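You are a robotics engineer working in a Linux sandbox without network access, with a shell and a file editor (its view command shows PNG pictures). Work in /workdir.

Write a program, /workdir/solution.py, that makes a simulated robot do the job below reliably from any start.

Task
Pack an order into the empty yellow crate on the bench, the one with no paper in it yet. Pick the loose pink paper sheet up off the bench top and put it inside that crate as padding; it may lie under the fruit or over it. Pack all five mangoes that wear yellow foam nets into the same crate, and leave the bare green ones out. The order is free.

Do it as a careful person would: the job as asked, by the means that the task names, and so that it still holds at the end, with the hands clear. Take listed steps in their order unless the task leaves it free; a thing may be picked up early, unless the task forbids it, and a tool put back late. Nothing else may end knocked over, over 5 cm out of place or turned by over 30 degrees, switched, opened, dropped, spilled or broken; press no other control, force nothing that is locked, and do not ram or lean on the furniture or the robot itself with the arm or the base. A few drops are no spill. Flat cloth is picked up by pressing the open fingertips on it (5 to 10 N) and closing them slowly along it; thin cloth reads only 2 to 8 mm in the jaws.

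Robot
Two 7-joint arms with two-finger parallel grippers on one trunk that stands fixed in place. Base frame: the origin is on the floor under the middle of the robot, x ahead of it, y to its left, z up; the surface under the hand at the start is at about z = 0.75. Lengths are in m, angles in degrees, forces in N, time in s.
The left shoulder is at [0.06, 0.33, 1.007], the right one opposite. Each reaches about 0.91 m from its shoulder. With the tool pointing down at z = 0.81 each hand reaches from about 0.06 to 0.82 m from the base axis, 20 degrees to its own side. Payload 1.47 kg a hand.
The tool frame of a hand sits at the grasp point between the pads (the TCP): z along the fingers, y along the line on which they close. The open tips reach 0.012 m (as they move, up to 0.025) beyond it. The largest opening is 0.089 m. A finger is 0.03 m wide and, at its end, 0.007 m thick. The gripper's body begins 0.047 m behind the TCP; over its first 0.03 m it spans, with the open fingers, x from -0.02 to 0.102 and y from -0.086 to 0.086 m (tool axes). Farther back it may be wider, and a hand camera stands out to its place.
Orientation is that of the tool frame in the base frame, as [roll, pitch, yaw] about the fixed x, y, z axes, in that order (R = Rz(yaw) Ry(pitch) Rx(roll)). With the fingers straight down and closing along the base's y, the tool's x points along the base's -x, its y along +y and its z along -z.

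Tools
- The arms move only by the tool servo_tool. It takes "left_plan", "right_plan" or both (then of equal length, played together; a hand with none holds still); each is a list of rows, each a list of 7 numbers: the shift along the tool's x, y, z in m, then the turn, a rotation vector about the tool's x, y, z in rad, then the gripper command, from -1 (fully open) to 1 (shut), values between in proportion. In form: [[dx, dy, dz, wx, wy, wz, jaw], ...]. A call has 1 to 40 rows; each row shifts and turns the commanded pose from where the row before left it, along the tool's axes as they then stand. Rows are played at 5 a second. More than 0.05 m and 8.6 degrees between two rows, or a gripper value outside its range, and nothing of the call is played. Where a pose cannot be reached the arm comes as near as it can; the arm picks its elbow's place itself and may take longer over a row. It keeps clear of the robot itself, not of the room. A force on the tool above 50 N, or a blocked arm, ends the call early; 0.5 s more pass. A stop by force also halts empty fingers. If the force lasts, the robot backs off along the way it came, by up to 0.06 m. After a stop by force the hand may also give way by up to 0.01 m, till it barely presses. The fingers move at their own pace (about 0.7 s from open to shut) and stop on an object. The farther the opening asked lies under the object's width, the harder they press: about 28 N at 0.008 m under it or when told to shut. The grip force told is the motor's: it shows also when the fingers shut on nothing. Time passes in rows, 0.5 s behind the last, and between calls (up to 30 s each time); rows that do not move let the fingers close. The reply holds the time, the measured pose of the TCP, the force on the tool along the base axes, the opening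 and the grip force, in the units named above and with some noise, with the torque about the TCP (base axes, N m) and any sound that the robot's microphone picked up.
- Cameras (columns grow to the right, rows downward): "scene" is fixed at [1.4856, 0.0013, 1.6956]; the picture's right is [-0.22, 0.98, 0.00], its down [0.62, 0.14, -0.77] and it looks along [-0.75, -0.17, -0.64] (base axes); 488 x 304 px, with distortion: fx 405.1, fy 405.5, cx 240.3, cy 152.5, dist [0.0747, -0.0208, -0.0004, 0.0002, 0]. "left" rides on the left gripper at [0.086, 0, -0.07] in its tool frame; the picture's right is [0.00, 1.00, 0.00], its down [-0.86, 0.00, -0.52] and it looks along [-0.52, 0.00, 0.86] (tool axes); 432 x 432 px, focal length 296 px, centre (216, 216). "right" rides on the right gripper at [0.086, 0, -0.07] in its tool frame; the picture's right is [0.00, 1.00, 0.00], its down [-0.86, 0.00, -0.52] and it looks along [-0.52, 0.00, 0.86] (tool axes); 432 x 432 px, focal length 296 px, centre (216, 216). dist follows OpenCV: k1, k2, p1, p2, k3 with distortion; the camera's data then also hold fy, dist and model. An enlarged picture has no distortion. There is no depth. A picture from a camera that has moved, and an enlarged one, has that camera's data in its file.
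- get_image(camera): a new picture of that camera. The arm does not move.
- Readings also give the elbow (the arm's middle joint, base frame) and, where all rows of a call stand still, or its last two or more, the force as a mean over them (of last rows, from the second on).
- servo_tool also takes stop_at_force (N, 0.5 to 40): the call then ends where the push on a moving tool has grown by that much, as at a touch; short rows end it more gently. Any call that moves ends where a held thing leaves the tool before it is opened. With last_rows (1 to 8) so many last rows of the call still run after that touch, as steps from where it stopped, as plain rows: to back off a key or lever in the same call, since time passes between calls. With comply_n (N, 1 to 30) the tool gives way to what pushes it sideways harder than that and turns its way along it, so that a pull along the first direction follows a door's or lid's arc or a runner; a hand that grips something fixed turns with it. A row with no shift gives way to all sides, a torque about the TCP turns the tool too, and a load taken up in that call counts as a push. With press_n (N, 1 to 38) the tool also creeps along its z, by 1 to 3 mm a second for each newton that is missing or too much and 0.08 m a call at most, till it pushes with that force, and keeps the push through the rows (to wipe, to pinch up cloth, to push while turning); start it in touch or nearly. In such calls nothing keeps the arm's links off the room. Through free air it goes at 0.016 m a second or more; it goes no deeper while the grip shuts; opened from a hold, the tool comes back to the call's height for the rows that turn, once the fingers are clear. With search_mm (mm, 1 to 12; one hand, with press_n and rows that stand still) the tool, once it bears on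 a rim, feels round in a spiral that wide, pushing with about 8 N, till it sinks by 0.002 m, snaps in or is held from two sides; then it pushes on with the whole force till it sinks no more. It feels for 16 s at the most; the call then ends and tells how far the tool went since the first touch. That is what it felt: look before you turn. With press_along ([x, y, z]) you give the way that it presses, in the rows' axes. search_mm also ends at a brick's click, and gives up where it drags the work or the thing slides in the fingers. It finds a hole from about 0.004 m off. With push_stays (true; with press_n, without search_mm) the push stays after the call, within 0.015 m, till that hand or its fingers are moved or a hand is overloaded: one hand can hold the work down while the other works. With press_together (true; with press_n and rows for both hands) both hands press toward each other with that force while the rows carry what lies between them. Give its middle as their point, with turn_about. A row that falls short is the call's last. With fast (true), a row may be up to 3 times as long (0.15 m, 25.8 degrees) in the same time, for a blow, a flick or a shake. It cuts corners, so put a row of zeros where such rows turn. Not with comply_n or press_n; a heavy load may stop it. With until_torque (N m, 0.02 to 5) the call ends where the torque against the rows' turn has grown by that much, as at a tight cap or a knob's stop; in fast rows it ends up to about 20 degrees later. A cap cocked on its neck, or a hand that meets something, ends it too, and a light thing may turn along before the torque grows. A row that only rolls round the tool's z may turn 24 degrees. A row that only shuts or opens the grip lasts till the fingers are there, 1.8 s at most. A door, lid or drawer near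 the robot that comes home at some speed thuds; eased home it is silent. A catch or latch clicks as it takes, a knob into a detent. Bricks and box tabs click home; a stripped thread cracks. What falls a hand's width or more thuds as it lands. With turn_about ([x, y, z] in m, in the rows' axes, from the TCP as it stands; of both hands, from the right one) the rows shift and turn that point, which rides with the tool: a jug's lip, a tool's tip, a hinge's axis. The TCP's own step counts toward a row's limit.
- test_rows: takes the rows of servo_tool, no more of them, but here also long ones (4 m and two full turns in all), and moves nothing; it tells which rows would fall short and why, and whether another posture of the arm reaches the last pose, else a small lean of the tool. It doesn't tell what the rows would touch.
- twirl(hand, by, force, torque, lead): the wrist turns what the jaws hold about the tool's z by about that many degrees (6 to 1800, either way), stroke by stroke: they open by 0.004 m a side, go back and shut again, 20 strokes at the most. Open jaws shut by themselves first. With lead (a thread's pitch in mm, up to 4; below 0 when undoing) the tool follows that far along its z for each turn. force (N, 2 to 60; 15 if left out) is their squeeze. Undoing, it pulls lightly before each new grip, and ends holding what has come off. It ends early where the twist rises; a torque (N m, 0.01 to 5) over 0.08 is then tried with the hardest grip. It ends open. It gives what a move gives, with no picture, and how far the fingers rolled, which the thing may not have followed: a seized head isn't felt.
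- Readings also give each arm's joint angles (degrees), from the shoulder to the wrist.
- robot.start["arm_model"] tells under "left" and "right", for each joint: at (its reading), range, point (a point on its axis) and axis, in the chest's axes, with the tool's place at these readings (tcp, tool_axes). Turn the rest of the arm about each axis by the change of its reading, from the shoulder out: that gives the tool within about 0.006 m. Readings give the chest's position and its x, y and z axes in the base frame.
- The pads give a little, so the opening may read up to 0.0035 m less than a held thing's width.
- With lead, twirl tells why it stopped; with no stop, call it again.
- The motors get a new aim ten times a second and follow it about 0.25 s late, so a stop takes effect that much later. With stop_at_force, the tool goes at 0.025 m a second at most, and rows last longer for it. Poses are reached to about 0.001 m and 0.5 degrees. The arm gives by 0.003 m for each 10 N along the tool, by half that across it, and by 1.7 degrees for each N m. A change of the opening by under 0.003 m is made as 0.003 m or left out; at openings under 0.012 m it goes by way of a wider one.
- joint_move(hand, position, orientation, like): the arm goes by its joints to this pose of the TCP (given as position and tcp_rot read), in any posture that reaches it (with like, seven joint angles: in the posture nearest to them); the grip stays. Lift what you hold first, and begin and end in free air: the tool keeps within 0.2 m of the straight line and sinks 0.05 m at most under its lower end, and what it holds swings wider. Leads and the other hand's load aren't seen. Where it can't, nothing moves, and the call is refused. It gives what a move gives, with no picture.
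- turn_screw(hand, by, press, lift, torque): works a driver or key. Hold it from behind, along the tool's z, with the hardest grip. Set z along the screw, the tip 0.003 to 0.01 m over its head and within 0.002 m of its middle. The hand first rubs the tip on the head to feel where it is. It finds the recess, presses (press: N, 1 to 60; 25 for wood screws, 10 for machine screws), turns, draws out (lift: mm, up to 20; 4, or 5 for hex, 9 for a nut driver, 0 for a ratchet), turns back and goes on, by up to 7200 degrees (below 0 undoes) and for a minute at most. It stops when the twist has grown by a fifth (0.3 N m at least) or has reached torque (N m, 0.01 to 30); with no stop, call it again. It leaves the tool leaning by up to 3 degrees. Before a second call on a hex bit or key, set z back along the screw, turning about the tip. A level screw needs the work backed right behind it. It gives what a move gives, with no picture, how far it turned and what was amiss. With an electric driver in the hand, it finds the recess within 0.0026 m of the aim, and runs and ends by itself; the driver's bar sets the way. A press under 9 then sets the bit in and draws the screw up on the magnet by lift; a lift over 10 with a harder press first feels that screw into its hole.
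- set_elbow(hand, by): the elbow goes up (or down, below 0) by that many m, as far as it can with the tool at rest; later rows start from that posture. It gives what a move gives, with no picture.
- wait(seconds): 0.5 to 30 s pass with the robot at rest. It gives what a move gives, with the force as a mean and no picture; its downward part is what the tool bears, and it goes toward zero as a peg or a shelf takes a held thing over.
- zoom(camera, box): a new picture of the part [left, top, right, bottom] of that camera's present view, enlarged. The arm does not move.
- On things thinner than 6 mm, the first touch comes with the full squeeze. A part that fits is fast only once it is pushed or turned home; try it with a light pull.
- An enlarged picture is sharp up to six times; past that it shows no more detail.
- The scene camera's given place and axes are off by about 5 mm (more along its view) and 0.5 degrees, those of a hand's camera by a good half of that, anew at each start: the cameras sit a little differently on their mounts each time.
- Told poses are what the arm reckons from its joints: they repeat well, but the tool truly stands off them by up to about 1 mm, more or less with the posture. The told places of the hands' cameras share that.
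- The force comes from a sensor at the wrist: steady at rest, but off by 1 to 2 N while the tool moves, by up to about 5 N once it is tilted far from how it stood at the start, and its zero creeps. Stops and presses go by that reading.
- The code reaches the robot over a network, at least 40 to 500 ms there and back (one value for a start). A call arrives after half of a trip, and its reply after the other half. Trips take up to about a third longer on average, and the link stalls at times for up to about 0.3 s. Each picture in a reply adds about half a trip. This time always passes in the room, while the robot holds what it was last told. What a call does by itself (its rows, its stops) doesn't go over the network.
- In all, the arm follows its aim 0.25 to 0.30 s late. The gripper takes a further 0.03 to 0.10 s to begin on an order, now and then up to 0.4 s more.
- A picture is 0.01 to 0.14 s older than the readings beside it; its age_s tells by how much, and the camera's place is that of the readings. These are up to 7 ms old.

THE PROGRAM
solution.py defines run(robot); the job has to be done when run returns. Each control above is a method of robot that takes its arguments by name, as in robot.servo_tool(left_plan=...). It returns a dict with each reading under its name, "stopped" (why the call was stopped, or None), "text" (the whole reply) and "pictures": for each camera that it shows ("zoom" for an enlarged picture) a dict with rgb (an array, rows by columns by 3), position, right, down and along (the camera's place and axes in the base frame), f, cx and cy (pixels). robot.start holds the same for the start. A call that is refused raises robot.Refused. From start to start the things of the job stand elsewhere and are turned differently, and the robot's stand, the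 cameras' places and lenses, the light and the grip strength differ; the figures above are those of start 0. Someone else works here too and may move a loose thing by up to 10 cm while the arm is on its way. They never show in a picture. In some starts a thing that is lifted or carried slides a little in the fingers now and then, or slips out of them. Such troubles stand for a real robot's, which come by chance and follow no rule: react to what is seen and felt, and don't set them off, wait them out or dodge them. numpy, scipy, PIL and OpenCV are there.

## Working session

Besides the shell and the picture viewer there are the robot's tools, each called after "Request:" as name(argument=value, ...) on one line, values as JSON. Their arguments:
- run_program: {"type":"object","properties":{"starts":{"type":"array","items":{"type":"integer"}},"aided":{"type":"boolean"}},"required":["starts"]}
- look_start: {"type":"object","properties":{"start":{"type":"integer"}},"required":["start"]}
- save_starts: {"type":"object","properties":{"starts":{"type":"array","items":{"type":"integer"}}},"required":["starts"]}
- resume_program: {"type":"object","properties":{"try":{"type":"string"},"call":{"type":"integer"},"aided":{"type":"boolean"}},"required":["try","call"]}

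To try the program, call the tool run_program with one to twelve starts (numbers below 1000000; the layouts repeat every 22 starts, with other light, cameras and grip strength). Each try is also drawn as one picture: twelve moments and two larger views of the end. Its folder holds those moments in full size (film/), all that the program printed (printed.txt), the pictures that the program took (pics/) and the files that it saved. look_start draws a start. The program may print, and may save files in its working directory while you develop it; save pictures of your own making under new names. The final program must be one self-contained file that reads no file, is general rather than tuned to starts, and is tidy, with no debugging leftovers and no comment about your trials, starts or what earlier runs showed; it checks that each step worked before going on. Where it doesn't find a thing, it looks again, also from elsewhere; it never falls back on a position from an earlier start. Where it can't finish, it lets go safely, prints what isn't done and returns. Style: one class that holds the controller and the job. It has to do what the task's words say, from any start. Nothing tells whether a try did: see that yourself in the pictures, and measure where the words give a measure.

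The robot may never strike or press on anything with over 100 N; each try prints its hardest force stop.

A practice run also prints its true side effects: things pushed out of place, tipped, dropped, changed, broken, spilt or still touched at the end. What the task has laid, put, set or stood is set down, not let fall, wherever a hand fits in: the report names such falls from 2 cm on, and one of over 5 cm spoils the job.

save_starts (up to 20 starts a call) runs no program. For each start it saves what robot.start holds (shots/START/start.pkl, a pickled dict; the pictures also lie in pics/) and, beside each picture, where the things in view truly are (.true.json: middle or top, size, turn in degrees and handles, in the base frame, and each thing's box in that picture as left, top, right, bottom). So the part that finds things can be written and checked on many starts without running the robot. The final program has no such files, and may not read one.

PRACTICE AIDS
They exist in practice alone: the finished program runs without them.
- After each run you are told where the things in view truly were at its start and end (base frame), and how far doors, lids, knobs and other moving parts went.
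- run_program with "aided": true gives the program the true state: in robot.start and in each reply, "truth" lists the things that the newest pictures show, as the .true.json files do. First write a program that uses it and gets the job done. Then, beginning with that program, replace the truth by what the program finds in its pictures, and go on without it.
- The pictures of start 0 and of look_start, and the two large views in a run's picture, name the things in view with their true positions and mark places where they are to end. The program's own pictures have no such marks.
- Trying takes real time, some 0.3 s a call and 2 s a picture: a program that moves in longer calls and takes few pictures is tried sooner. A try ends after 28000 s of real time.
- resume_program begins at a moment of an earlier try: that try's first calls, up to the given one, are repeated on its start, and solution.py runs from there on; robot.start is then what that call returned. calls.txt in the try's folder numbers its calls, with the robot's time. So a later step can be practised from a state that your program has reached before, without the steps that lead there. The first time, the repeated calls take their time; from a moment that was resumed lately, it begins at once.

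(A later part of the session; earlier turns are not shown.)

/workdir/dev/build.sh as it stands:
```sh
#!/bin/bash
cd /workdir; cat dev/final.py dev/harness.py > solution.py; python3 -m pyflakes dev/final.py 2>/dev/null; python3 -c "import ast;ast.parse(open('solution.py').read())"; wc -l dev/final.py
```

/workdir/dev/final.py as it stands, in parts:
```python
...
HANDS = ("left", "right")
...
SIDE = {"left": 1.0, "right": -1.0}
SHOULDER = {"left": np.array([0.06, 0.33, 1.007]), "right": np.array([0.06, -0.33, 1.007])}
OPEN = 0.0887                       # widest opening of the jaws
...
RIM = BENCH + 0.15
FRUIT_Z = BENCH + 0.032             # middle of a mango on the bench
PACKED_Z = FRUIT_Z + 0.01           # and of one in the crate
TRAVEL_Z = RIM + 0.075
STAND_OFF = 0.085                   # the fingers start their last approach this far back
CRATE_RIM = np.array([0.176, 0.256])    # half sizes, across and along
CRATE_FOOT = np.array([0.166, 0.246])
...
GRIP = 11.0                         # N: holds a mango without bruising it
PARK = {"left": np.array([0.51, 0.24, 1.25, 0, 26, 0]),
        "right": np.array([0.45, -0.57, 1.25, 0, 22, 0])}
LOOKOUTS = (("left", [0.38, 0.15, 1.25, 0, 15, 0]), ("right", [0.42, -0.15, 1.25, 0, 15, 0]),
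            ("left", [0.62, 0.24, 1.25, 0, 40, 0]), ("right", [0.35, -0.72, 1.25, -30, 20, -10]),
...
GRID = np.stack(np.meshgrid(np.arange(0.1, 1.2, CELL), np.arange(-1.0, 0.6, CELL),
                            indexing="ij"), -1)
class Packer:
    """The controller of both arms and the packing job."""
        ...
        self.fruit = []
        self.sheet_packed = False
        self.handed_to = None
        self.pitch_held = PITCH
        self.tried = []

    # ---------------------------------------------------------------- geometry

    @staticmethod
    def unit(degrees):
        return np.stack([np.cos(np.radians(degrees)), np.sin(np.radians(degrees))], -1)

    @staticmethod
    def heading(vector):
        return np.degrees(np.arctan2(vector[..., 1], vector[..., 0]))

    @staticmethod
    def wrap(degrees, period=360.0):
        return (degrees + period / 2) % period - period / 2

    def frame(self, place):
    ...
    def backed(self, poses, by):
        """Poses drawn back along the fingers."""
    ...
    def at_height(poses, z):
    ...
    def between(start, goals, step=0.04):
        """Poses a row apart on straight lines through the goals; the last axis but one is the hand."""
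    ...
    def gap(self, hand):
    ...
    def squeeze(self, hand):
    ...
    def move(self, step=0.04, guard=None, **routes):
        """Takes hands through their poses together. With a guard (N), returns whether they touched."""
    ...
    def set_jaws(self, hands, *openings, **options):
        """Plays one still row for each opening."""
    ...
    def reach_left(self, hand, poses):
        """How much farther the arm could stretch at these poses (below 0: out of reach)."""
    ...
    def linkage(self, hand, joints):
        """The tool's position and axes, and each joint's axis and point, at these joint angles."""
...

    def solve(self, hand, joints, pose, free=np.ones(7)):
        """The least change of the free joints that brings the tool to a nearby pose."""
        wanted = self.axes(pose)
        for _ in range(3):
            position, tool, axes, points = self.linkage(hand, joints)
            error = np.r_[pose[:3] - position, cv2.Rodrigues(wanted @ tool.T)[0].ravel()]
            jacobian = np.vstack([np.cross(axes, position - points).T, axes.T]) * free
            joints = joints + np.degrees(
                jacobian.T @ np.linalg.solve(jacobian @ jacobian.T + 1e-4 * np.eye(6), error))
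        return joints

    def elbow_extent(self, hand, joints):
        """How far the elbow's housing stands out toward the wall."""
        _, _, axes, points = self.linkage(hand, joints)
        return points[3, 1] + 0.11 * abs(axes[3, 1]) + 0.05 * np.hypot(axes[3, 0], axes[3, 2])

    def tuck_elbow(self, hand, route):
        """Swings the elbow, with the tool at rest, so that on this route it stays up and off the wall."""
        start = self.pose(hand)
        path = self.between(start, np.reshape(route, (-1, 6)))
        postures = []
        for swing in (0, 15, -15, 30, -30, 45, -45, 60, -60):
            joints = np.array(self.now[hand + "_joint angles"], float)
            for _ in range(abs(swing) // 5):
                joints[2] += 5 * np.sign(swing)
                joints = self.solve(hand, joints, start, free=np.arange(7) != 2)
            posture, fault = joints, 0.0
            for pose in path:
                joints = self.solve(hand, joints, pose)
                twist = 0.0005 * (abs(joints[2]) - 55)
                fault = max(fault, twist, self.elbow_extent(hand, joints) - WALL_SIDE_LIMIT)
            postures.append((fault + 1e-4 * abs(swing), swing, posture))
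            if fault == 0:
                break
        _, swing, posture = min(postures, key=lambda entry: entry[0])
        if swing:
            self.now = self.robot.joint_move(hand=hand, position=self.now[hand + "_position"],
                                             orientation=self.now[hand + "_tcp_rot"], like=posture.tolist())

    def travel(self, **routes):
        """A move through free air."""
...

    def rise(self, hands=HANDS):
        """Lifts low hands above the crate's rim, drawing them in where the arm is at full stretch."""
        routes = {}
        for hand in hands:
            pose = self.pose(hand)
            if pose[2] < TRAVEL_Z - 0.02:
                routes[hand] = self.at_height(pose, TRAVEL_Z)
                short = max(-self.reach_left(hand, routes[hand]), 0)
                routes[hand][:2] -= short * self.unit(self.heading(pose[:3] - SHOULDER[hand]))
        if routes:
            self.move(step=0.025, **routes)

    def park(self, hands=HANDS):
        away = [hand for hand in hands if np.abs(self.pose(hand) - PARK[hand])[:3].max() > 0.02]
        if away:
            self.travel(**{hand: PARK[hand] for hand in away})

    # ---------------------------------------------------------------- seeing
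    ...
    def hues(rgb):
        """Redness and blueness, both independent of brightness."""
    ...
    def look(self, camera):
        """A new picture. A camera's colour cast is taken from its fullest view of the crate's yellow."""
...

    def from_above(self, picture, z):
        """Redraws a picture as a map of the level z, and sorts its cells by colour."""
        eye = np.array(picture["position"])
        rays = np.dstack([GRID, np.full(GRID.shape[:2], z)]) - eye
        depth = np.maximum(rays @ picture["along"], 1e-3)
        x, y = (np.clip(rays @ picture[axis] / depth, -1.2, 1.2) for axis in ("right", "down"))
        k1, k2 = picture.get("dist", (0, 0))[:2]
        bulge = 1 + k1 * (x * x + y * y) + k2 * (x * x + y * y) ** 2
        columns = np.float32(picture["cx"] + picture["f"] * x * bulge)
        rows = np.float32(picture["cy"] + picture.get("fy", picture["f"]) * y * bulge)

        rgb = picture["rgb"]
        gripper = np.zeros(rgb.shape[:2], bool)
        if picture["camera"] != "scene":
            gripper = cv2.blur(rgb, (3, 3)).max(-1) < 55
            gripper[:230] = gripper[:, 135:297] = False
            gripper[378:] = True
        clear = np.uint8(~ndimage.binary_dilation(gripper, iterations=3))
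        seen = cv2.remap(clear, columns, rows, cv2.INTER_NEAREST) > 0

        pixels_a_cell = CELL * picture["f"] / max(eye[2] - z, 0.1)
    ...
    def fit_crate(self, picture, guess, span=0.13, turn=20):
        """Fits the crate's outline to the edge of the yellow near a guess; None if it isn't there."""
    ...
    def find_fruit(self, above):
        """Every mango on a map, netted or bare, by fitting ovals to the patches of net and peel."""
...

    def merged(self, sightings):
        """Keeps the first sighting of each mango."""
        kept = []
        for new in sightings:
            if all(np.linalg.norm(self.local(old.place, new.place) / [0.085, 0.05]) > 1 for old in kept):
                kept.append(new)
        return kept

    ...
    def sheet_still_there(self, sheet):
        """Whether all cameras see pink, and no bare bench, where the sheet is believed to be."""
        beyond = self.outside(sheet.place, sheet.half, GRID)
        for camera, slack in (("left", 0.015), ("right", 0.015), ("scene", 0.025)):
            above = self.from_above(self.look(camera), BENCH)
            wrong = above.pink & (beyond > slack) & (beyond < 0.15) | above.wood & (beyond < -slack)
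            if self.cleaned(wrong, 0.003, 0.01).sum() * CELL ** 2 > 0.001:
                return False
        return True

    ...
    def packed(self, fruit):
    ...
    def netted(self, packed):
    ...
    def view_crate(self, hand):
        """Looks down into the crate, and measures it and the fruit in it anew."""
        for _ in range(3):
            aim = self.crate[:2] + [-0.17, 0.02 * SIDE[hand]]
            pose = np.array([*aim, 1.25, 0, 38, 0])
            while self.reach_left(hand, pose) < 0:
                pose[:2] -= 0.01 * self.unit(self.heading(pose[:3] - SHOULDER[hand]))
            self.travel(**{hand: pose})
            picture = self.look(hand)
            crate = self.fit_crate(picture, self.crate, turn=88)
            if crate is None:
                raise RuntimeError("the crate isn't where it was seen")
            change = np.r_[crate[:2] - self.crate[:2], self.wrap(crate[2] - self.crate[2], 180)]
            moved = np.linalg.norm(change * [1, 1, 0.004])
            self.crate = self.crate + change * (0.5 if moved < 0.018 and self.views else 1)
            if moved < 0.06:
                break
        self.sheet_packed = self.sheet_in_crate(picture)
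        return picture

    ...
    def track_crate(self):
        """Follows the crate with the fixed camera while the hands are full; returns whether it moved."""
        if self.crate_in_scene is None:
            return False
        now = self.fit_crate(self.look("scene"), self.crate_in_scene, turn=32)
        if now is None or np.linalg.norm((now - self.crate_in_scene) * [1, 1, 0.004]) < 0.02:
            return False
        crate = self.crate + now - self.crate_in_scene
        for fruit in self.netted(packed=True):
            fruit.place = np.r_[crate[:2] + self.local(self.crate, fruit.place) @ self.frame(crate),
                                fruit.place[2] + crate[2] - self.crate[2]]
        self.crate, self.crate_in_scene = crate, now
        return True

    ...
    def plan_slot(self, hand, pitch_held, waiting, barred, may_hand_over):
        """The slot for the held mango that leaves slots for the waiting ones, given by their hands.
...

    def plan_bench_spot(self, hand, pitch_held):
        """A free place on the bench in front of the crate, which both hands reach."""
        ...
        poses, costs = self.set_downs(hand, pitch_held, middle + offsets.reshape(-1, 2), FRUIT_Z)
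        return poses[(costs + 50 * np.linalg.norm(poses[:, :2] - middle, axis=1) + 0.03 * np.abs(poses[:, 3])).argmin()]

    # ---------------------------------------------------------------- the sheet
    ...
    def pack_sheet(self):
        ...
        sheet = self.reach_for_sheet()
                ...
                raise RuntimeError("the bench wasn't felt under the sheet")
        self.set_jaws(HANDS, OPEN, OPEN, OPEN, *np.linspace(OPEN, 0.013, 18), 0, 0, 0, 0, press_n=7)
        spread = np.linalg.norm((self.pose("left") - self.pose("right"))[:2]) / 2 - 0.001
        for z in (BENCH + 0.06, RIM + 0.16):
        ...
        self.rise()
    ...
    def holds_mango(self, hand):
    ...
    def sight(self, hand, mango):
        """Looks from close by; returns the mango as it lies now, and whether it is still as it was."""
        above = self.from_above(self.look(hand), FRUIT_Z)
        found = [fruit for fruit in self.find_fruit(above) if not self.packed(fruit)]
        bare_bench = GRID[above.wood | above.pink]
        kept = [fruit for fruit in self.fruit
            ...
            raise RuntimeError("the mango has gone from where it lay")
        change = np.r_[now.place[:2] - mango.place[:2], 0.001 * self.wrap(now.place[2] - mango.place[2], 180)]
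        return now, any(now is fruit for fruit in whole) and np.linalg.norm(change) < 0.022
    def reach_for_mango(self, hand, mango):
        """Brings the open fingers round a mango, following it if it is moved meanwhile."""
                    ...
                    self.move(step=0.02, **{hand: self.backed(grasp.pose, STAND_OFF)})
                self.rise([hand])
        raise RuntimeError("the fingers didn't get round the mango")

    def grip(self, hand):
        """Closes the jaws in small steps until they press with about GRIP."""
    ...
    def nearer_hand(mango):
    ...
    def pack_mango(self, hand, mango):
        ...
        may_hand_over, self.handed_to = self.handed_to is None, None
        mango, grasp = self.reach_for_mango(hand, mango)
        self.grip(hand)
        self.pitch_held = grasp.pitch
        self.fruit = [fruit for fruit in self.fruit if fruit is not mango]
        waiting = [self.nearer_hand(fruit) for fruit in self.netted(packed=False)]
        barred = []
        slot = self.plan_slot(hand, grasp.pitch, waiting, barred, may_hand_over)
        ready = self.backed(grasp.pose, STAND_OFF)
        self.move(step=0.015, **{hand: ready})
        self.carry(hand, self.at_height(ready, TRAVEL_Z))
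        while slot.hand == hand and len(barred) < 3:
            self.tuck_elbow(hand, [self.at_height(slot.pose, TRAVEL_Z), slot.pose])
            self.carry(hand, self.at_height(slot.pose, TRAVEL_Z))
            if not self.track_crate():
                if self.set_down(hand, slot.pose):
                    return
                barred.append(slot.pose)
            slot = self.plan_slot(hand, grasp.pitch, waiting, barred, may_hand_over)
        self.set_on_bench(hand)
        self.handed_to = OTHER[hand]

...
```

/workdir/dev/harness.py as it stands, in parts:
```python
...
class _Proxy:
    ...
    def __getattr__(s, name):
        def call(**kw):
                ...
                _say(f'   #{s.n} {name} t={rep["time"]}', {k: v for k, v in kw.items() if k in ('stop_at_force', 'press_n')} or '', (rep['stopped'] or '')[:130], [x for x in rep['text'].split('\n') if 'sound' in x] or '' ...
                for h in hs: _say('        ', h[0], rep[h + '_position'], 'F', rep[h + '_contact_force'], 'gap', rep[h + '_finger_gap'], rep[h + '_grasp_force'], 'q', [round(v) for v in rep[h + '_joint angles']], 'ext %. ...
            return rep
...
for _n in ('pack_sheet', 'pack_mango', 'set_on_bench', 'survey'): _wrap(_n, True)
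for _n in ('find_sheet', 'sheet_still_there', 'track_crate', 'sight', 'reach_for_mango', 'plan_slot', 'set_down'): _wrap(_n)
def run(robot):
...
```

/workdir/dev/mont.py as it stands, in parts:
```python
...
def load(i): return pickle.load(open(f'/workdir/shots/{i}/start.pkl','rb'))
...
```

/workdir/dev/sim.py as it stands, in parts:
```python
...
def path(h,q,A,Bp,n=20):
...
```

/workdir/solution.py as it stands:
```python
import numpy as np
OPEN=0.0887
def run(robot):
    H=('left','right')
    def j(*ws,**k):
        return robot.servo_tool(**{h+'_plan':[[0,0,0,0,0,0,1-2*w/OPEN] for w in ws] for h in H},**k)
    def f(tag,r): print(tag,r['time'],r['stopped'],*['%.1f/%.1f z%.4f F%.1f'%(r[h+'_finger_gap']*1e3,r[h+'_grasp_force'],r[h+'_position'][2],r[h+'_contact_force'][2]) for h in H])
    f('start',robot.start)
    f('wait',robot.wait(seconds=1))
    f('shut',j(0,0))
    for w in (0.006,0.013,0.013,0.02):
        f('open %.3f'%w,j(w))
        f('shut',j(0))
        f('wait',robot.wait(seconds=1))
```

```bash
cd /workdir; cp dev/final.py dev/final_v1.py; python3 - <<'E'
s=open('dev/final.py').read()
def rep(a,b,n=1):
    global s
    assert s.count(a)==n,(a,s.count(a))
    s=s.replace(a,b)

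rep('''TRAVEL_Z = RIM + 0.075
''','''TRAVEL_Z = RIM + 0.075
CARRY_Z = RIM + 0.125               # clears the rim even with a mango that hangs on end
''')
rep('''LOOKOUTS = (''','''PARK_POSTURE = {"left": np.array([-8, -19, 16, 98, 1, 75, 9]), "right": np.array([0, -18, -22, 90, 0, 84, -25])}
LOOKOUTS = (''')

# arms
rep('''    def solve(self, hand, joints, pose, free=np.ones(7)):
        """The least change of the free joints that brings the tool to a nearby pose."""
        wanted = self.axes(pose)
        for _ in range(3):
            position, tool, axes, points = self.linkage(hand, joints)
            error = np.r_[pose[:3] - position, cv2.Rodrigues(wanted @ tool.T)[0].ravel()]
            jacobian = np.vstack([np.cross(axes, position - points).T, axes.T]) * free
            joints = joints + np.degrees(
                jacobian.T @ np.linalg.solve(jacobian @ jacobian.T + 1e-4 * np.eye(6), error))
        return joints

    def elbow_extent(self, hand, joints):
        """How far the elbow's housing stands out toward the wall."""
        _, _, axes, points = self.linkage(hand, joints)
        return points[3, 1] + 0.11 * abs(axes[3, 1]) + 0.05 * np.hypot(axes[3, 0], axes[3, 2])
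''','''    def solve(self, hand, joints, pose, swing=0.0):
        """The least change of the joints that brings the tool to a nearby pose and swings the elbow a little."""
        wanted = self.axes(pose)
        for share in (1, 0, 0):
            position, tool, axes, points = self.linkage(hand, joints)
            error = np.r_[pose[:3] - position, cv2.Rodrigues(wanted @ tool.T)[0].ravel()]
            jacobian = np.vstack([np.cross(axes, position - points).T, axes.T])
            idle = np.linalg.svd(jacobian)[2][-1]
            elbow = idle[:3] @ np.cross(axes[:3], points[3] - points[:3])
            idle *= np.sign(elbow @ np.cross(points[5] - points[1], points[3] - points[1]))
            joints = joints + share * swing * idle + np.degrees(
                jacobian.T @ np.linalg.solve(jacobian @ jacobian.T + 1e-4 * np.eye(6), error))
        return joints

    def elbow_extent(self, hand, joints):
        """How far the elbow's housing stands out toward the wall."""
        _, _, axes, points = self.linkage(hand, joints)
        return points[3, 1] + 0.11 * abs(axes[3, 1]) + 0.05 * np.hypot(axes[3, 0], axes[3, 2])

    def take_posture(self, hand, joints):
        self.now = self.robot.joint_move(hand=hand, position=self.now[hand + "_position"],
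                                         orientation=self.now[hand + "_tcp_rot"], like=joints.tolist())
''')
rep('''        for swing in (0, 15, -15, 30, -30, 45, -45, 60, -60):
            joints = np.array(self.now[hand + "_joint angles"], float)
            for _ in range(abs(swing) // 5):
                joints[2] += 5 * np.sign(swing)
                joints = self.solve(hand, joints, start, free=np.arange(7) != 2)
''','''        for swing in (0, 20, -20, 40, -40, 60, -60, 80, -80):
            joints = np.array(self.now[hand + "_joint angles"], float)
            for _ in range(abs(swing) // 5):
                joints = self.solve(hand, joints, start, swing=5 * np.sign(swing))
''')
rep('''        if swing:
            self.now = self.robot.joint_move(hand=hand, position=self.now[hand + "_position"],
                                             orientation=self.now[hand + "_tcp_rot"], like=posture.tolist())
''','''        if swing:
            self.take_posture(hand, posture)
''')
rep('''    def rise(self, hands=HANDS):
        """Lifts low hands above the crate's rim, drawing them in where the arm is at full stretch."""
        routes = {}
        for hand in hands:
            pose = self.pose(hand)
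            if pose[2] < TRAVEL_Z - 0.02:
                routes[hand] = self.at_height(pose, TRAVEL_Z)
                short = max(-self.reach_left(hand, routes[hand]), 0)
                routes[hand][:2] -= short * self.unit(self.heading(pose[:3] - SHOULDER[hand]))
        if routes:
            self.move(step=0.025, **routes)

    def park(self, hands=HANDS):
        away = [hand for hand in hands if np.abs(self.pose(hand) - PARK[hand])[:3].max() > 0.02]
        if away:
            self.travel(**{hand: PARK[hand] for hand in away})
''','''    def over(self, hand, pose, z):
        """The pose at another height, drawn in toward the shoulder where the arm is too short for it."""
        pose = self.at_height(pose, z)
        for _ in range(3):
            pose[:2] += min(self.reach_left(hand, pose), 0) * self.unit(self.heading(pose[:3] - SHOULDER[hand]))
        return pose

    def rise(self, hands=HANDS):
        """Lifts low hands above the crate's rim."""
        low = [hand for hand in hands if self.pose(hand)[2] < TRAVEL_Z - 0.02]
        if low:
            self.move(step=0.025, **{hand: self.over(hand, self.pose(hand), TRAVEL_Z) for hand in low})

    def park(self, hands=HANDS):
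        """Takes hands out of the way, and their elbows back up."""
        away = [hand for hand in hands if np.abs(self.pose(hand) - PARK[hand])[:3].max() > 0.02]
        if away:
            self.travel(**{hand: PARK[hand] for hand in away})
        for hand in away:
            if np.abs(self.now[hand + "_joint angles"] - PARK_POSTURE[hand]).max() > 20:
                self.take_posture(hand, PARK_POSTURE[hand])
''')

# seeing
rep('''    def from_above(self, picture, z):
        """Redraws a picture as a map of the level z, and sorts its cells by colour."""
        eye = np.array(picture["position"])
        rays = np.dstack([GRID, np.full(GRID.shape[:2], z)]) - eye
        depth''','''    @staticmethod
    def project(picture, points):
        """The columns and rows at which points show in a picture."""
        rays = points - picture["position"]
        depth''')
rep('''        columns = np.float32(picture["cx"] + picture["f"] * x * bulge)
        rows = np.float32(picture["cy"] + picture.get("fy", picture["f"]) * y * bulge)

        rgb = picture["rgb"]
''','''        return (np.float32(picture["cx"] + picture["f"] * x * bulge),
                np.float32(picture["cy"] + picture.get("fy", picture["f"]) * y * bulge))

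    def from_above(self, picture, z):
        """Redraws a picture as a map of the level z, and sorts its cells by colour."""
        eye, rgb = np.array(picture["position"]), picture["rgb"]
        columns, rows = self.project(picture, np.dstack([GRID, np.full(GRID.shape[:2], z)]))
''')
rep('''    def merged(self, sightings):''','''    def girth(self, picture, mango):
        """The width of a mango's middle, from the edges of its net in a close picture."""
        centre, along = np.r_[mango.place[:2], FRUIT_Z], np.r_[self.unit(mango.place[2]), 0]
        across = np.cross(along, centre - picture["position"])
        offsets = np.arange(-0.055, 0.055, 0.0005)
        band = (centre + np.linspace(-0.012, 0.012, 25)[:, None, None] * along
                + offsets[:, None] * across / np.linalg.norm(across))
        _, blue = self.hues(cv2.remap(np.float32(picture["rgb"]), *self.project(picture, band), cv2.INTER_LINEAR))
        rise = ndimage.gaussian_filter1d(np.median(np.minimum(blue, 0.75), 0), 2, order=1)
        return offsets[np.argmax(rise * (offsets > 0.022))] - offsets[np.argmin(rise * (offsets < -0.022))]

    def merged(self, sightings):''')
rep('''        """Whether all cameras see pink, and no bare bench, where the sheet is believed to be."""
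''','''        """Whether no camera sees pink beside the sheet's place, and no hand's camera bare bench within it."""
''')
rep('''            wrong = above.pink & (beyond > slack) & (beyond < 0.15) | above.wood & (beyond < -slack)
''','''            wrong = above.pink & (beyond > slack) & (beyond < 0.15)
            if camera in HANDS:
                wrong |= above.wood & (beyond < -slack)
''')
rep('''            aim = self.crate[:2] + [-0.17, 0.02 * SIDE[hand]]
            pose = np.array([*aim, 1.25, 0, 38, 0])
            while self.reach_left(hand, pose) < 0:
                pose[:2] -= 0.01 * self.unit(self.heading(pose[:3] - SHOULDER[hand]))
            self.travel(**{hand: pose})
''','''            aim = self.crate[:2] + [-0.17, 0.02 * SIDE[hand]]
            self.travel(**{hand: self.over(hand, [*aim, 0, 0, 38, 0], 1.25)})
''')
rep('''        now = self.fit_crate(self.look("scene"), self.crate_in_scene, turn=32)
        if now is None or np.linalg.norm''','''        now = self.fit_crate(self.look("scene"), self.crate_in_scene, span=0.16, turn=32)
        if now is None or np.linalg.norm''')

# sheet
rep('''*np.linspace(OPEN, 0.013, 18), 0, 0, 0, 0, press_n=7)
''','''*np.linspace(OPEN, 0.006, 20), press_n=7)
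        self.set_jaws(HANDS, 0.006, 0, 0)
''')

# mangoes
rep('''        above = self.from_above(self.look(hand), FRUIT_Z)
        found = [fruit for fruit in self.find_fruit(above) if not self.packed(fruit)]
''','''        picture = self.look(hand)
        above = self.from_above(picture, FRUIT_Z)
        found = [fruit for fruit in self.find_fruit(above) if not self.packed(fruit)]
''')
rep('''        change = np.r_[now.place[:2] - mango.place[:2], 0.001''','''        now.width = self.girth(picture, now)
        change = np.r_[now.place[:2] - mango.place[:2], 0.001''')
a=s.index('    def grip(self, hand):'); b=s.index('    @staticmethod\n    def nearer_hand')
s=s[:a]+'''    def grip(self, hand, opening):
        """Closes the jaws to this opening, then further until they press with about GRIP.

        Jaws that end at a bare touch jerk, so the opening should lie well under the mango's width.
        """
        while opening > 0.042:
            self.set_jaws([hand], opening, opening)
            self.now = self.robot.wait(seconds=0.6)
            if self.squeeze(hand) > GRIP - 2:
                return
            opening -= np.clip((GRIP - self.squeeze(hand)) / 1900, 0.0031, 0.005)
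        raise RuntimeError("there is no mango between the fingers")

    def carry(self, hand, *route):
        """Moves a held mango in short legs, tightening the grip where it has slackened."""
        for pose in route:
            legs = len(self.between(self.pose(hand), [pose], 0.03)) // 9 + 1
            for stop in np.linspace(self.pose(hand), pose, legs + 1)[1:]:
                self.move(step=0.03, **{hand: stop})
                if not self.holds_mango(hand):
                    raise RuntimeError("the mango slipped out of the fingers")
                if self.squeeze(hand) < GRIP - 4:
                    self.grip(hand, self.opening[hand] - 0.0031)

    def carry_over(self, hand, pose):
        """Takes a held mango high over everything to above the pose."""
        self.carry(hand, self.over(hand, self.pose(hand), CARRY_Z))
        self.tuck_elbow(hand, [self.over(hand, pose, CARRY_Z), pose])
        self.carry(hand, self.over(hand, pose, CARRY_Z))

    def set_down(self, hand, pose, leeway):
        """Lowers the mango till it rests and lets go; keeps it and returns False if it is held up too high."""
        route = [self.at_height(pose, TRAVEL_Z), self.at_height(pose, pose[2] - 0.02)]
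        for step in (0.005, 0.003, 0.003, 0.003):
            before = self.pose(hand)[2]
            self.move(step=step, guard=4, **{hand: [stop for stop in route if stop[2] < before]})
            height = self.pose(hand)[2]
            if height < pose[2] + 0.008 or before - height < 0.003:
                break
        rests = height < pose[2] + leeway
        if rests:
            self.set_jaws([hand], *[min(self.gap(hand) + 0.013, OPEN)] * 3)
        self.rise([hand])
        return rests

    def set_on_bench(self, hand):
        """Lays the held mango on the bench, trying other places where one isn't free."""
        barred = []
        for leeway in (0.02, 0.02, 0.03, 0.03, 0.3):
            self.track_crate()
            spot = self.plan_bench_spot(hand, self.pitch_held, barred)
            self.carry_over(hand, spot)
            if self.set_down(hand, spot, leeway):
                return
            barred.append(spot)

'''+s[b:]
a=s.index('        mango, grasp = self.reach_for_mango(hand, mango)\n        self.grip(hand)'); b=s.index('        self.set_on_bench(hand)\n        self.handed_to')
s=s[:a]+'''        mango, grasp = self.reach_for_mango(hand, mango)
        self.grip(hand, np.interp(mango.width, (0.066, 0.078), (0.0575, 0.0635)))
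        self.pitch_held = grasp.pitch
        self.fruit = [fruit for fruit in self.fruit if fruit is not mango]
        waiting = [self.nearer_hand(fruit) for fruit in self.netted(packed=False)]
        barred = []
        slot = self.plan_slot(hand, grasp.pitch, waiting, barred, may_hand_over)
        self.move(step=0.015, **{hand: self.backed(grasp.pose, STAND_OFF)})
        while slot.hand == hand and len(barred) < 4:
            self.carry_over(hand, slot.pose)
            if not self.track_crate():
                if self.set_down(hand, slot.pose, 0.02 + 0.006 * len(barred)):
                    return
                barred.append(slot.pose)
            slot = self.plan_slot(hand, grasp.pitch, waiting, barred, may_hand_over)
'''+s[b:]
rep('''    def plan_bench_spot(self, hand, pitch_held):''','''    def plan_bench_spot(self, hand, pitch_held, barred):''')
rep('''        return poses[(costs + 50 * np.linalg.norm(poses[:, :2] - middle, axis=1) + 0.03 * np.abs(poses[:, 3])).argmin()]
''','''        costs += 50 * np.linalg.norm(poses[:, :2] - middle, axis=1) + 0.03 * np.abs(poses[:, 3])
        for spot in barred:
            costs += 1000 * np.maximum(0.08 - np.linalg.norm(poses[:, :2] - spot[:2], axis=1), 0)
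        return poses[costs.argmin()]
''')
rep('''            self.rise([hand])
            self.set_on_bench(hand)
        if any(''','''            self.set_on_bench(hand)
        if any(''')
open('dev/final.py','w').write(s)

h=open('dev/harness.py').read()
h=h.replace("""'F', rep[h + '_contact_force'], 'gap'""","""'F', rep[h + '_contact_force'], 'T', rep[h + '_ft_torque'], 'gap'""")
h=h.replace("'plan_slot', 'set_down')","'plan_slot', 'set_down', 'girth', 'grip')").replace("'track_crate', 'sight'","'track_crate', 'fit_crate', 'sight'")
open('dev/harness.py','w').write(h)
E
cat dev/build.sh; sh dev/build.sh; cat > dev/t9.py <<'E'
import pickle,sys,numpy as np
sys.path.insert(0,'dev'); import final as F
np.set_printoptions(precision=0,suppress=True)
for i in (0,7,6):
    class R:
        start=pickle.load(open(f'/workdir/shots/{i}/start.pkl','rb'))
        def joint_move(s,**k): print('jm',np.array(k['like'])); return s.start
    k=F.Packer(R())
    for h in F.HANDS:
        for sg in (5,-5):
            q=np.array(k.now[h+'_joint angles']); p=k.pose(h); o=[]
            for n in range(16):
                q=k.solve(h,q,p,sg)
                if n%4==3: o.append('%s %.3f'%(q[:3],k.elbow_extent(h,q)))
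            print(i,h,sg,o,np.linalg.norm(k.linkage(h,q)[0]-p[:3]).round(4))
        k.tuck_elbow(h,F.PARK[h])
E
python3 dev/t9.py
```

```text
#!/bin/bash
cd /workdir; cat dev/final.py dev/harness.py > solution.py; python3 -m pyflakes dev/final.py 2>/dev/null; python3 -c "import ast;ast.parse(open('solution.py').read())"; wc -l dev/final.py
929 dev/final.py
0 left 5 ['[ 41. -14.  -4.] 0.465', '[ 26. -15.   9.] 0.452', '[ 11. -16.  21.] 0.437', '[ -4. -18.  33.] 0.418'] 0.0
0 left -5 ['[ 71. -17. -28.] 0.489', '[ 86. -20. -39.] 0.503', '[100. -25. -49.] 0.517', '[113. -33. -55.] 0.526'] 0.0
jm [  26.  -15.    9.  107.    2.   87. -146.]
0 right 5 ['[ 82. -42. -33.] -0.395', '[ 96. -48. -37.] -0.435', '[109. -56. -39.] -0.470', '[121. -64. -38.] -0.455'] 0.0
0 right -5 ['[ 52. -33. -17.] -0.317', '[ 37. -31.  -8.] -0.281', '[ 22. -31.   2.] -0.247', '[  7. -32.  12.] -0.212'] 0.0
7 left 5 ['[ 55. -25. -18.] 0.519', '[ 40. -23.  -7.] 0.498', '[ 25. -23.   5.] 0.475', '[ 10. -24.  16.] 0.449'] 0.0
7 left -5 ['[ 85. -32. -38.] 0.558', '[ 98. -39. -44.] 0.570', '[111. -47. -48.] 0.569', '[122. -57. -48.] 0.551'] 0.0
jm [  10.  -24.   16.  115.    7.   89. -156.]
7 right 5 ['[ 85. -35. -34.] -0.363', '[100. -41. -39.] -0.400', '[113. -49. -40.] -0.434', '[126. -56. -39.] -0.423'] 0.0
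7 right -5 ['[ 55. -27. -18.] -0.295', '[ 39. -25.  -8.] -0.266', '[ 23. -25.   2.] -0.238', '[  8. -26.  12.] -0.210'] 0.0
6 left 5 ['[ 47. -23. -12.] 0.507', '[ 32. -23.  -1.] 0.485', '[ 16. -23.  10.] 0.461', '[  1. -25.  21.] 0.434'] 0.0
6 left -5 ['[ 78. -29. -32.] 0.546', '[ 92. -34. -40.] 0.559', '[106. -42. -44.] 0.563', '[118. -50. -46.] 0.549'] 0.0
jm [  16.  -23.   10.  108.    4.   95. -154.]
6 right 5 ['[ 85. -37. -34.] -0.376', '[ 99. -44. -38.] -0.414', '[112. -52. -40.] -0.449', '[124. -60. -39.] -0.435'] 0.0
6 right -5 ['[ 54. -29. -18.] -0.304', '[ 39. -28.  -8.] -0.272', '[ 23. -27.   2.] -0.242', '[  8. -28.  12.] -0.211'] 0.0
```

Request:
run_program(starts=[3,2202,2203,4404,6605,8806,11007,110008,220009,440010,660000,880001])

```text
start 3: the program ran to its end; ended at 388 s after 170 calls; force stops 0; side effects: none; picture: runs/013_start3/film.png
truly, at the start (base frame, m): pink paper sheet middle [0.39, -0.1, 0.751], its own corners [[0.236, 0.122, 0.75], [0.244, -0.328, 0.75], [0.544, -0.322, 0.75], [0.536, 0.127, 0.75]], 100% lying open; crate marked MEDIUM middle [0.75, -0.1, 0.825], turned -90.0 degrees; sleeved mango middle [0.396, 0.334, 0.782], turned 68.0 degrees; sleeved mango middle [0.374, 0.187, 0.781], turned -5.0 degrees; sleeved mango middle [0.794, 0.323, 0.782], turned -161.0 degrees; sleeved mango middle [0.448, -0.449, 0.782], turned -24.0 degrees; sleeved mango middle [0.283, -0.645, 0.779], turned -1.0 degrees
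truly, at the end (base frame, m): pink paper sheet middle [0.76, -0.112, 0.77], its own corners [[0.647, 0.115, 0.771], [0.695, -0.314, 0.802], [0.86, -0.337, 0.801], [0.875, 0.1, 0.807]], 74% lying open; crate marked MEDIUM middle [0.75, -0.1, 0.825], turned -90.0 degrees; sleeved mango middle [0.81, 0.017, 0.791], turned -48.0 degrees; sleeved mango middle [0.708, -0.066, 0.789], turned -45.0 degrees; sleeved mango middle [0.688, 0.051, 0.79], turned 136.0 degrees; sleeved mango middle [0.766, -0.236, 0.796], turned 22.0 degrees; sleeved mango middle [0.68, -0.186, 0.789], turned 17.0 degrees
The order is packed.

start 2202: the program ran to its end; ended at 394 s after 211 calls; force stops 0; side effects: none; picture: runs/013_start2202/film.png
truly, at the start (base frame, m): pink paper sheet middle [0.44, -0.15, 0.751], its own corners [[0.286, 0.072, 0.75], [0.294, -0.378, 0.75], [0.594, -0.372, 0.75], [0.586, 0.077, 0.75]], 100% lying open; crate marked MEDIUM middle [0.8, -0.15, 0.825], turned -90.0 degrees; sleeved mango middle [0.465, 0.31, 0.782], turned 0.0 degrees; sleeved mango middle [0.412, 0.162, 0.781], turned 175.0 degrees; sleeved mango middle [0.814, 0.258, 0.782], turned 8.0 degrees; sleeved mango middle [0.353, -0.477, 0.782], turned -165.0 degrees; sleeved mango middle [0.46, -0.634, 0.779], turned -83.0 degrees
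truly, at the end (base frame, m): pink paper sheet middle [0.797, -0.132, 0.774], its own corners [[0.658, 0.064, 0.836], [0.734, -0.361, 0.778], [0.89, -0.354, 0.758], [0.909, 0.061, 0.859]], 75% lying open; crate marked MEDIUM middle [0.8, -0.15, 0.825], turned -90.0 degrees; sleeved mango middle [0.734, -0.269, 0.791], turned -53.0 degrees; sleeved mango middle [0.74, -0.085, 0.794], turned 157.0 degrees; sleeved mango middle [0.782, 0.001, 0.79], turned -19.0 degrees; sleeved mango middle [0.878, -0.283, 0.79], turned 160.0 degrees; sleeved mango middle [0.778, -0.169, 0.794], turned 0.0 degrees
The order is packed.

start 2203: the program ran to its end; ended at 346 s after 164 calls; force stops 0; side effects: none; picture: runs/013_start2203/film.png
truly, at the start (base frame, m): pink paper sheet middle [0.39, -0.1, 0.751], its own corners [[0.236, 0.122, 0.75], [0.244, -0.328, 0.75], [0.544, -0.322, 0.75], [0.536, 0.127, 0.75]], 100% lying open; crate marked MEDIUM middle [0.75, -0.1, 0.825], turned -90.0 degrees; sleeved mango middle [0.396, 0.334, 0.782], turned 68.0 degrees; sleeved mango middle [0.374, 0.187, 0.781], turned -5.0 degrees; sleeved mango middle [0.794, 0.323, 0.782], turned -161.0 degrees; sleeved mango middle [0.448, -0.449, 0.782], turned -24.0 degrees; sleeved mango middle [0.283, -0.645, 0.779], turned -1.0 degrees
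truly, at the end (base frame, m): pink paper sheet middle [0.763, -0.093, 0.765], its own corners [[0.642, 0.129, 0.764], [0.663, -0.32, 0.762], [0.885, -0.31, 0.79], [0.882, 0.133, 0.777]], 80% lying open; crate marked MEDIUM middle [0.75, -0.1, 0.825], turned -90.0 degrees; sleeved mango middle [0.699, -0.062, 0.79], turned -24.0 degrees; sleeved mango middle [0.68, 0.04, 0.789], turned 23.0 degrees; sleeved mango middle [0.804, -0.012, 0.79], turned 179.0 degrees; sleeved mango middle [0.755, -0.233, 0.79], turned 22.0 degrees; sleeved mango middle [0.683, -0.157, 0.788], turned 21.0 degrees
The order is packed.

start 4404: the program ran to its end; ended at 451 s after 235 calls; force stops 0; side effects: none; picture: runs/013_start4404/film.png
truly, at the start (base frame, m): pink paper sheet middle [0.44, -0.1, 0.751], its own corners [[0.286, 0.122, 0.75], [0.294, -0.328, 0.75], [0.594, -0.322, 0.75], [0.586, 0.127, 0.75]], 100% lying open; crate marked MEDIUM middle [0.8, -0.1, 0.825], turned -90.0 degrees; sleeved mango middle [0.383, 0.332, 0.782], turned 52.0 degrees; sleeved mango middle [0.387, 0.197, 0.781], turned 172.0 degrees; sleeved mango middle [0.732, 0.329, 0.782], turned -89.0 degrees; sleeved mango middle [0.524, -0.431, 0.782], turned 179.0 degrees; sleeved mango middle [0.344, -0.668, 0.779], turned 118.0 degrees
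truly, at the end (base frame, m): pink paper sheet middle [0.788, -0.104, 0.775], its own corners [[0.65, 0.12, 0.768], [0.674, -0.318, 0.799], [0.896, -0.291, 0.831], [0.937, 0.088, 0.843]], 82% lying open; crate marked MEDIUM middle [0.8, -0.1, 0.825], turned -90.0 degrees; sleeved mango middle [0.722, -0.229, 0.791], turned 22.0 degrees; sleeved mango middle [0.72, 0.006, 0.789], turned 136.0 degrees; sleeved mango middle [0.866, -0.22, 0.79], turned 31.0 degrees; sleeved mango middle [0.736, -0.12, 0.794], turned -135.0 degrees; sleeved mango middle [0.857, -0.121, 0.788], turned -157.0 degrees
The order is packed.

start 6605: the program ran to its end; ended at 368 s after 188 calls; force stops 0; side effects: none; picture: runs/013_start6605/film.png
truly, at the start (base frame, m): pink paper sheet middle [0.39, -0.1, 0.751], its own corners [[0.236, 0.122, 0.75], [0.244, -0.328, 0.75], [0.544, -0.322, 0.75], [0.536, 0.127, 0.75]], 100% lying open; crate marked MEDIUM middle [0.793, -0.123, 0.825], turned -89.0 degrees; sleeved mango middle [0.336, 0.338, 0.782], turned -146.0 degrees; sleeved mango middle [0.368, 0.198, 0.781], turned 0.0 degrees; sleeved mango middle [0.671, 0.247, 0.782], turned 96.0 degrees; sleeved mango middle [0.426, -0.534, 0.782], turned -87.0 degrees; sleeved mango middle [0.399, -0.747, 0.779], turned -102.0 degrees
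truly, at the end (base frame, m): pink paper sheet middle [0.773, -0.127, 0.774], its own corners [[0.644, 0.082, 0.82], [0.704, -0.348, 0.782], [0.867, -0.328, 0.811], [0.892, 0.061, 0.829]], 71% lying open; crate marked MEDIUM middle [0.793, -0.123, 0.825], turned -89.0 degrees; sleeved mango middle [0.751, -0.086, 0.794], turned 132.0 degrees; sleeved mango middle [0.745, 0.027, 0.79], turned 25.0 degrees; sleeved mango middle [0.742, -0.285, 0.791], turned 165.0 degrees; sleeved mango middle [0.846, -0.233, 0.799], turned 1.0 degrees; sleeved mango middle [0.714, -0.181, 0.788], turned -51.0 degrees
truly, parts that move: spray bottle trigger turns from 0 (shut) to 20 (open) degrees: -0 at the start, -0 to -0 on the way, -0 at the end
The order is packed.

start 8806: the program ran to its end; ended at 306 s after 162 calls; force stops 0; side effects: none; picture: runs/013_start8806/film.png
truly, at the start (base frame, m): pink paper sheet middle [0.39, -0.1, 0.751], its own corners [[0.236, 0.122, 0.75], [0.244, -0.328, 0.75], [0.544, -0.322, 0.75], [0.536, 0.127, 0.75]], 100% lying open; crate marked MEDIUM middle [0.755, -0.086, 0.825], turned -92.0 degrees; sleeved mango middle [0.327, 0.345, 0.782], turned -98.0 degrees; sleeved mango middle [0.481, 0.325, 0.781], turned -65.0 degrees; sleeved mango middle [0.792, 0.298, 0.782], turned -127.0 degrees; sleeved mango middle [0.29, -0.479, 0.782], turned 176.0 degrees; sleeved mango middle [0.356, -0.604, 0.779], turned 18.0 degrees
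truly, at the end (base frame, m): pink paper sheet middle [0.769, -0.084, 0.776], its own corners [[0.644, 0.14, 0.768], [0.64, -0.309, 0.775], [0.907, -0.286, 0.852], [0.89, 0.127, 0.764]], 86% lying open; crate marked MEDIUM middle [0.755, -0.086, 0.825], turned -92.0 degrees; sleeved mango middle [0.835, 0.016, 0.791], turned 154.0 degrees; sleeved mango middle [0.709, -0.053, 0.789], turned -27.0 degrees; sleeved mango middle [0.692, 0.059, 0.79], turned 129.0 degrees; sleeved mango middle [0.698, -0.144, 0.79], turned 178.0 degrees; sleeved mango middle [0.748, -0.222, 0.788], turned 19.0 degrees
truly, parts that move: spray bottle trigger turns from 0 (shut) to 20 (open) degrees: -0 at the start, -0 to -0 on the way, -0 at the end
The order is packed.

start 11007: the program ran to its end; ended at 377 s after 163 calls; force stops 0; side effects: none; picture: runs/013_start11007/film.png
truly, at the start (base frame, m): pink paper sheet middle [0.39, -0.05, 0.751], its own corners [[0.236, 0.172, 0.75], [0.244, -0.278, 0.75], [0.544, -0.272, 0.75], [0.536, 0.177, 0.75]], 100% lying open; crate marked MEDIUM middle [0.75, -0.05, 0.825], turned -90.0 degrees; sleeved mango middle [0.322, 0.369, 0.782], turned -25.0 degrees; sleeved mango middle [0.365, 0.222, 0.781], turned 5.0 degrees; sleeved mango middle [0.597, 0.337, 0.782], turned 127.0 degrees; sleeved mango middle [0.563, -0.439, 0.782], turned 90.0 degrees; sleeved mango middle [0.369, -0.483, 0.779], turned -103.0 degrees
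truly, at the end (base frame, m): pink paper sheet middle [0.766, -0.043, 0.77], its own corners [[0.617, 0.166, 0.776], [0.656, -0.257, 0.783], [0.89, -0.257, 0.823], [0.879, 0.178, 0.805]], 83% lying open; crate marked MEDIUM middle [0.75, -0.05, 0.825], turned -90.0 degrees; sleeved mango middle [0.687, 0.075, 0.791], turned -24.0 degrees; sleeved mango middle [0.686, -0.026, 0.789], turned -21.0 degrees; sleeved mango middle [0.827, 0.071, 0.79], turned 158.0 degrees; sleeved mango middle [0.687, -0.117, 0.79], turned 176.0 degrees; sleeved mango middle [0.766, -0.19, 0.788], turned 25.0 degrees
truly, parts that move: fruit scale tare button slides from 0 (shut) to 2 (open) mm: -0 at the start, -0 to -0 on the way, -0 at the end
The order is packed.

start 110008: the program ran to its end; ended at 433 s after 193 calls; force stops 0; side effects: none; picture: runs/013_start110008/film.png
truly, at the start (base frame, m): pink paper sheet middle [0.44, -0.15, 0.751], its own corners [[0.286, 0.072, 0.75], [0.294, -0.378, 0.75], [0.594, -0.372, 0.75], [0.586, 0.077, 0.75]], 100% lying open; crate marked MEDIUM middle [0.8, -0.15, 0.825], turned -90.0 degrees; sleeved mango middle [0.64, 0.317, 0.782], turned 1.0 degrees; sleeved mango middle [0.418, 0.148, 0.781], turned 0.0 degrees; sleeved mango middle [0.813, 0.217, 0.782], turned 14.0 degrees; sleeved mango middle [0.311, -0.446, 0.782], turned 166.0 degrees; sleeved mango middle [0.491, -0.626, 0.779], turned 143.0 degrees
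truly, at the end (base frame, m): pink paper sheet middle [0.794, -0.148, 0.767], its own corners [[0.678, 0.085, 0.782], [0.652, -0.358, 0.797], [0.904, -0.36, 0.818], [0.925, 0.065, 0.778]], 88% lying open; crate marked MEDIUM middle [0.8, -0.15, 0.825], turned -90.0 degrees; sleeved mango middle [0.746, -0.079, 0.791], turned -52.0 degrees; sleeved mango middle [0.868, -0.261, 0.789], turned 26.0 degrees; sleeved mango middle [0.78, 0.017, 0.791], turned -67.0 degrees; sleeved mango middle [0.861, -0.167, 0.79], turned -179.0 degrees; sleeved mango middle [0.725, -0.289, 0.788], turned 132.0 degrees
truly, parts that move: spray bottle trigger turns from 0 (shut) to 20 (open) degrees: -0 at the start, -0 to -0 on the way, -0 at the end; fruit scale tare button slides from 0 (shut) to 2 (open) mm: -0 at the start, -0 to -0 on the way, -0 at the end
The order is packed.

start 220009: the program ran to its end; ended at 382 s after 188 calls; force stops 0; side effects: none; picture: runs/013_start220009/film.png
truly, at the start (base frame, m): pink paper sheet middle [0.39, -0.15, 0.751], its own corners [[0.236, 0.072, 0.75], [0.244, -0.378, 0.75], [0.544, -0.372, 0.75], [0.536, 0.078, 0.75]], 100% lying open; crate marked MEDIUM middle [0.777, -0.116, 0.825], turned -91.0 degrees; sleeved mango middle [0.384, 0.297, 0.782], turned -177.0 degrees; sleeved mango middle [0.463, 0.175, 0.781], turned 4.0 degrees; sleeved mango middle [0.655, 0.221, 0.782], turned -171.0 degrees; sleeved mango middle [0.431, -0.481, 0.782], turned 42.0 degrees; sleeved mango middle [0.256, -0.605, 0.779], turned -51.0 degrees
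truly, at the end (base frame, m): pink paper sheet middle [0.789, -0.112, 0.766], its own corners [[0.689, 0.115, 0.768], [0.675, -0.334, 0.759], [0.918, -0.33, 0.78], [0.878, 0.089, 0.83]], 75% lying open; crate marked MEDIUM middle [0.777, -0.116, 0.825], turned -91.0 degrees; sleeved mango middle [0.739, -0.087, 0.791], turned 133.0 degrees; sleeved mango middle [0.728, 0.02, 0.789], turned -46.0 degrees; sleeved mango middle [0.826, -0.251, 0.79], turned -159.0 degrees; sleeved mango middle [0.852, -0.137, 0.79], turned 22.0 degrees; sleeved mango middle [0.712, -0.223, 0.788], turned 22.0 degrees
truly, parts that move: spray bottle trigger turns from 0 (shut) to 20 (open) degrees: -0 at the start, -0 to -0 on the way, -0 at the end
The order is packed.

start 440010: the program ran to its end; ended at 357 s after 185 calls; force stops 0; side effects: none; picture: runs/013_start440010/film.png
truly, at the start (base frame, m): pink paper sheet middle [0.39, -0.1, 0.751], its own corners [[0.236, 0.122, 0.75], [0.244, -0.328, 0.75], [0.544, -0.322, 0.75], [0.536, 0.127, 0.75]], 100% lying open; crate marked MEDIUM middle [0.801, -0.106, 0.825], turned 85.0 degrees; sleeved mango middle [0.284, 0.341, 0.782], turned -29.0 degrees; sleeved mango middle [0.327, 0.199, 0.781], turned 164.0 degrees; sleeved mango middle [0.523, 0.3, 0.782], turned -93.0 degrees; sleeved mango middle [0.583, -0.498, 0.782], turned 93.0 degrees; sleeved mango middle [0.279, -0.68, 0.779], turned 30.0 degrees
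truly, at the end (base frame, m): pink paper sheet middle [0.807, -0.111, 0.769], its own corners [[0.693, 0.099, 0.814], [0.696, -0.329, 0.76], [0.905, -0.331, 0.823], [0.939, 0.105, 0.803]], 80% lying open; crate marked MEDIUM middle [0.801, -0.106, 0.825], turned 85.0 degrees; sleeved mango middle [0.838, -0.199, 0.791], turned -5.0 degrees; sleeved mango middle [0.815, 0.062, 0.789], turned 140.0 degrees; sleeved mango middle [0.743, -0.037, 0.791], turned -68.0 degrees; sleeved mango middle [0.743, -0.262, 0.791], turned 175.0 degrees; sleeved mango middle [0.732, -0.149, 0.788], turned 17.0 degrees
truly, parts that move: spray bottle trigger turns from 0 (shut) to 20 (open) degrees: -0 at the start, -0 to -0 on the way, -0 at the end
The order is packed.

start 660000: the program ran to its end; ended at 380 s after 190 calls; force stops 0; side effects: none; picture: runs/013_start660000/film.png
truly, at the start (base frame, m): pink paper sheet middle [0.44, -0.1, 0.751], its own corners [[0.286, 0.122, 0.75], [0.294, -0.328, 0.75], [0.594, -0.322, 0.75], [0.586, 0.127, 0.75]], 100% lying open; crate marked MEDIUM middle [0.8, -0.1, 0.825], turned -90.0 degrees; sleeved mango middle [0.337, 0.346, 0.782], turned -163.0 degrees; sleeved mango middle [0.442, 0.193, 0.781], turned -1.0 degrees; sleeved mango middle [0.594, 0.277, 0.782], turned -92.0 degrees; sleeved mango middle [0.548, -0.507, 0.782], turned -28.0 degrees; sleeved mango middle [0.58, -0.74, 0.779], turned 154.0 degrees
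truly, at the end (base frame, m): pink paper sheet middle [0.812, -0.093, 0.77], its own corners [[0.677, 0.135, 0.778], [0.659, -0.313, 0.762], [0.954, -0.32, 0.767], [0.955, 0.124, 0.817]], 98% lying open; crate marked MEDIUM middle [0.8, -0.1, 0.825], turned -90.0 degrees; sleeved mango middle [0.735, -0.172, 0.791], turned -173.0 degrees; sleeved mango middle [0.734, 0.027, 0.789], turned -45.0 degrees; sleeved mango middle [0.769, -0.085, 0.79], turned -44.0 degrees; sleeved mango middle [0.851, -0.243, 0.79], turned 24.0 degrees; sleeved mango middle [0.728, -0.27, 0.788], turned -135.0 degrees
truly, parts that move: spray bottle trigger turns from 0 (shut) to 20 (open) degrees: -0 at the start, -0 to -0 on the way, -0 at the end
The order is packed.

start 880001: the program ran to its end; ended at 438 s after 213 calls; force stops 0; side effects: none; picture: runs/013_start880001/film.png
truly, at the start (base frame, m): pink paper sheet middle [0.44, -0.15, 0.751], its own corners [[0.286, 0.072, 0.75], [0.294, -0.378, 0.75], [0.594, -0.372, 0.75], [0.586, 0.077, 0.75]], 100% lying open; crate marked MEDIUM middle [0.8, -0.15, 0.825], turned -90.0 degrees; sleeved mango middle [0.397, 0.268, 0.782], turned 0.0 degrees; sleeved mango middle [0.389, 0.172, 0.781], turned 7.0 degrees; sleeved mango middle [0.766, 0.217, 0.782], turned -5.0 degrees; sleeved mango middle [0.288, -0.545, 0.782], turned -75.0 degrees; sleeved mango middle [0.54, -0.569, 0.779], turned 164.0 degrees
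truly, at the end (base frame, m): pink paper sheet middle [0.766, -0.153, 0.775], its own corners [[0.665, 0.084, 0.812], [0.644, -0.361, 0.792], [0.829, -0.387, 0.8], [0.915, 0.008, 0.866]], 81% lying open; crate marked MEDIUM middle [0.8, -0.15, 0.825], turned -90.0 degrees; sleeved mango middle [0.723, -0.236, 0.791], turned 19.0 degrees; sleeved mango middle [0.839, -0.275, 0.789], turned 1.0 degrees; sleeved mango middle [0.795, -0.033, 0.79], turned -23.0 degrees; sleeved mango middle [0.736, -0.142, 0.79], turned 22.0 degrees; sleeved mango middle [0.889, -0.19, 0.788], turned -145.0 degrees
The order is packed.
```

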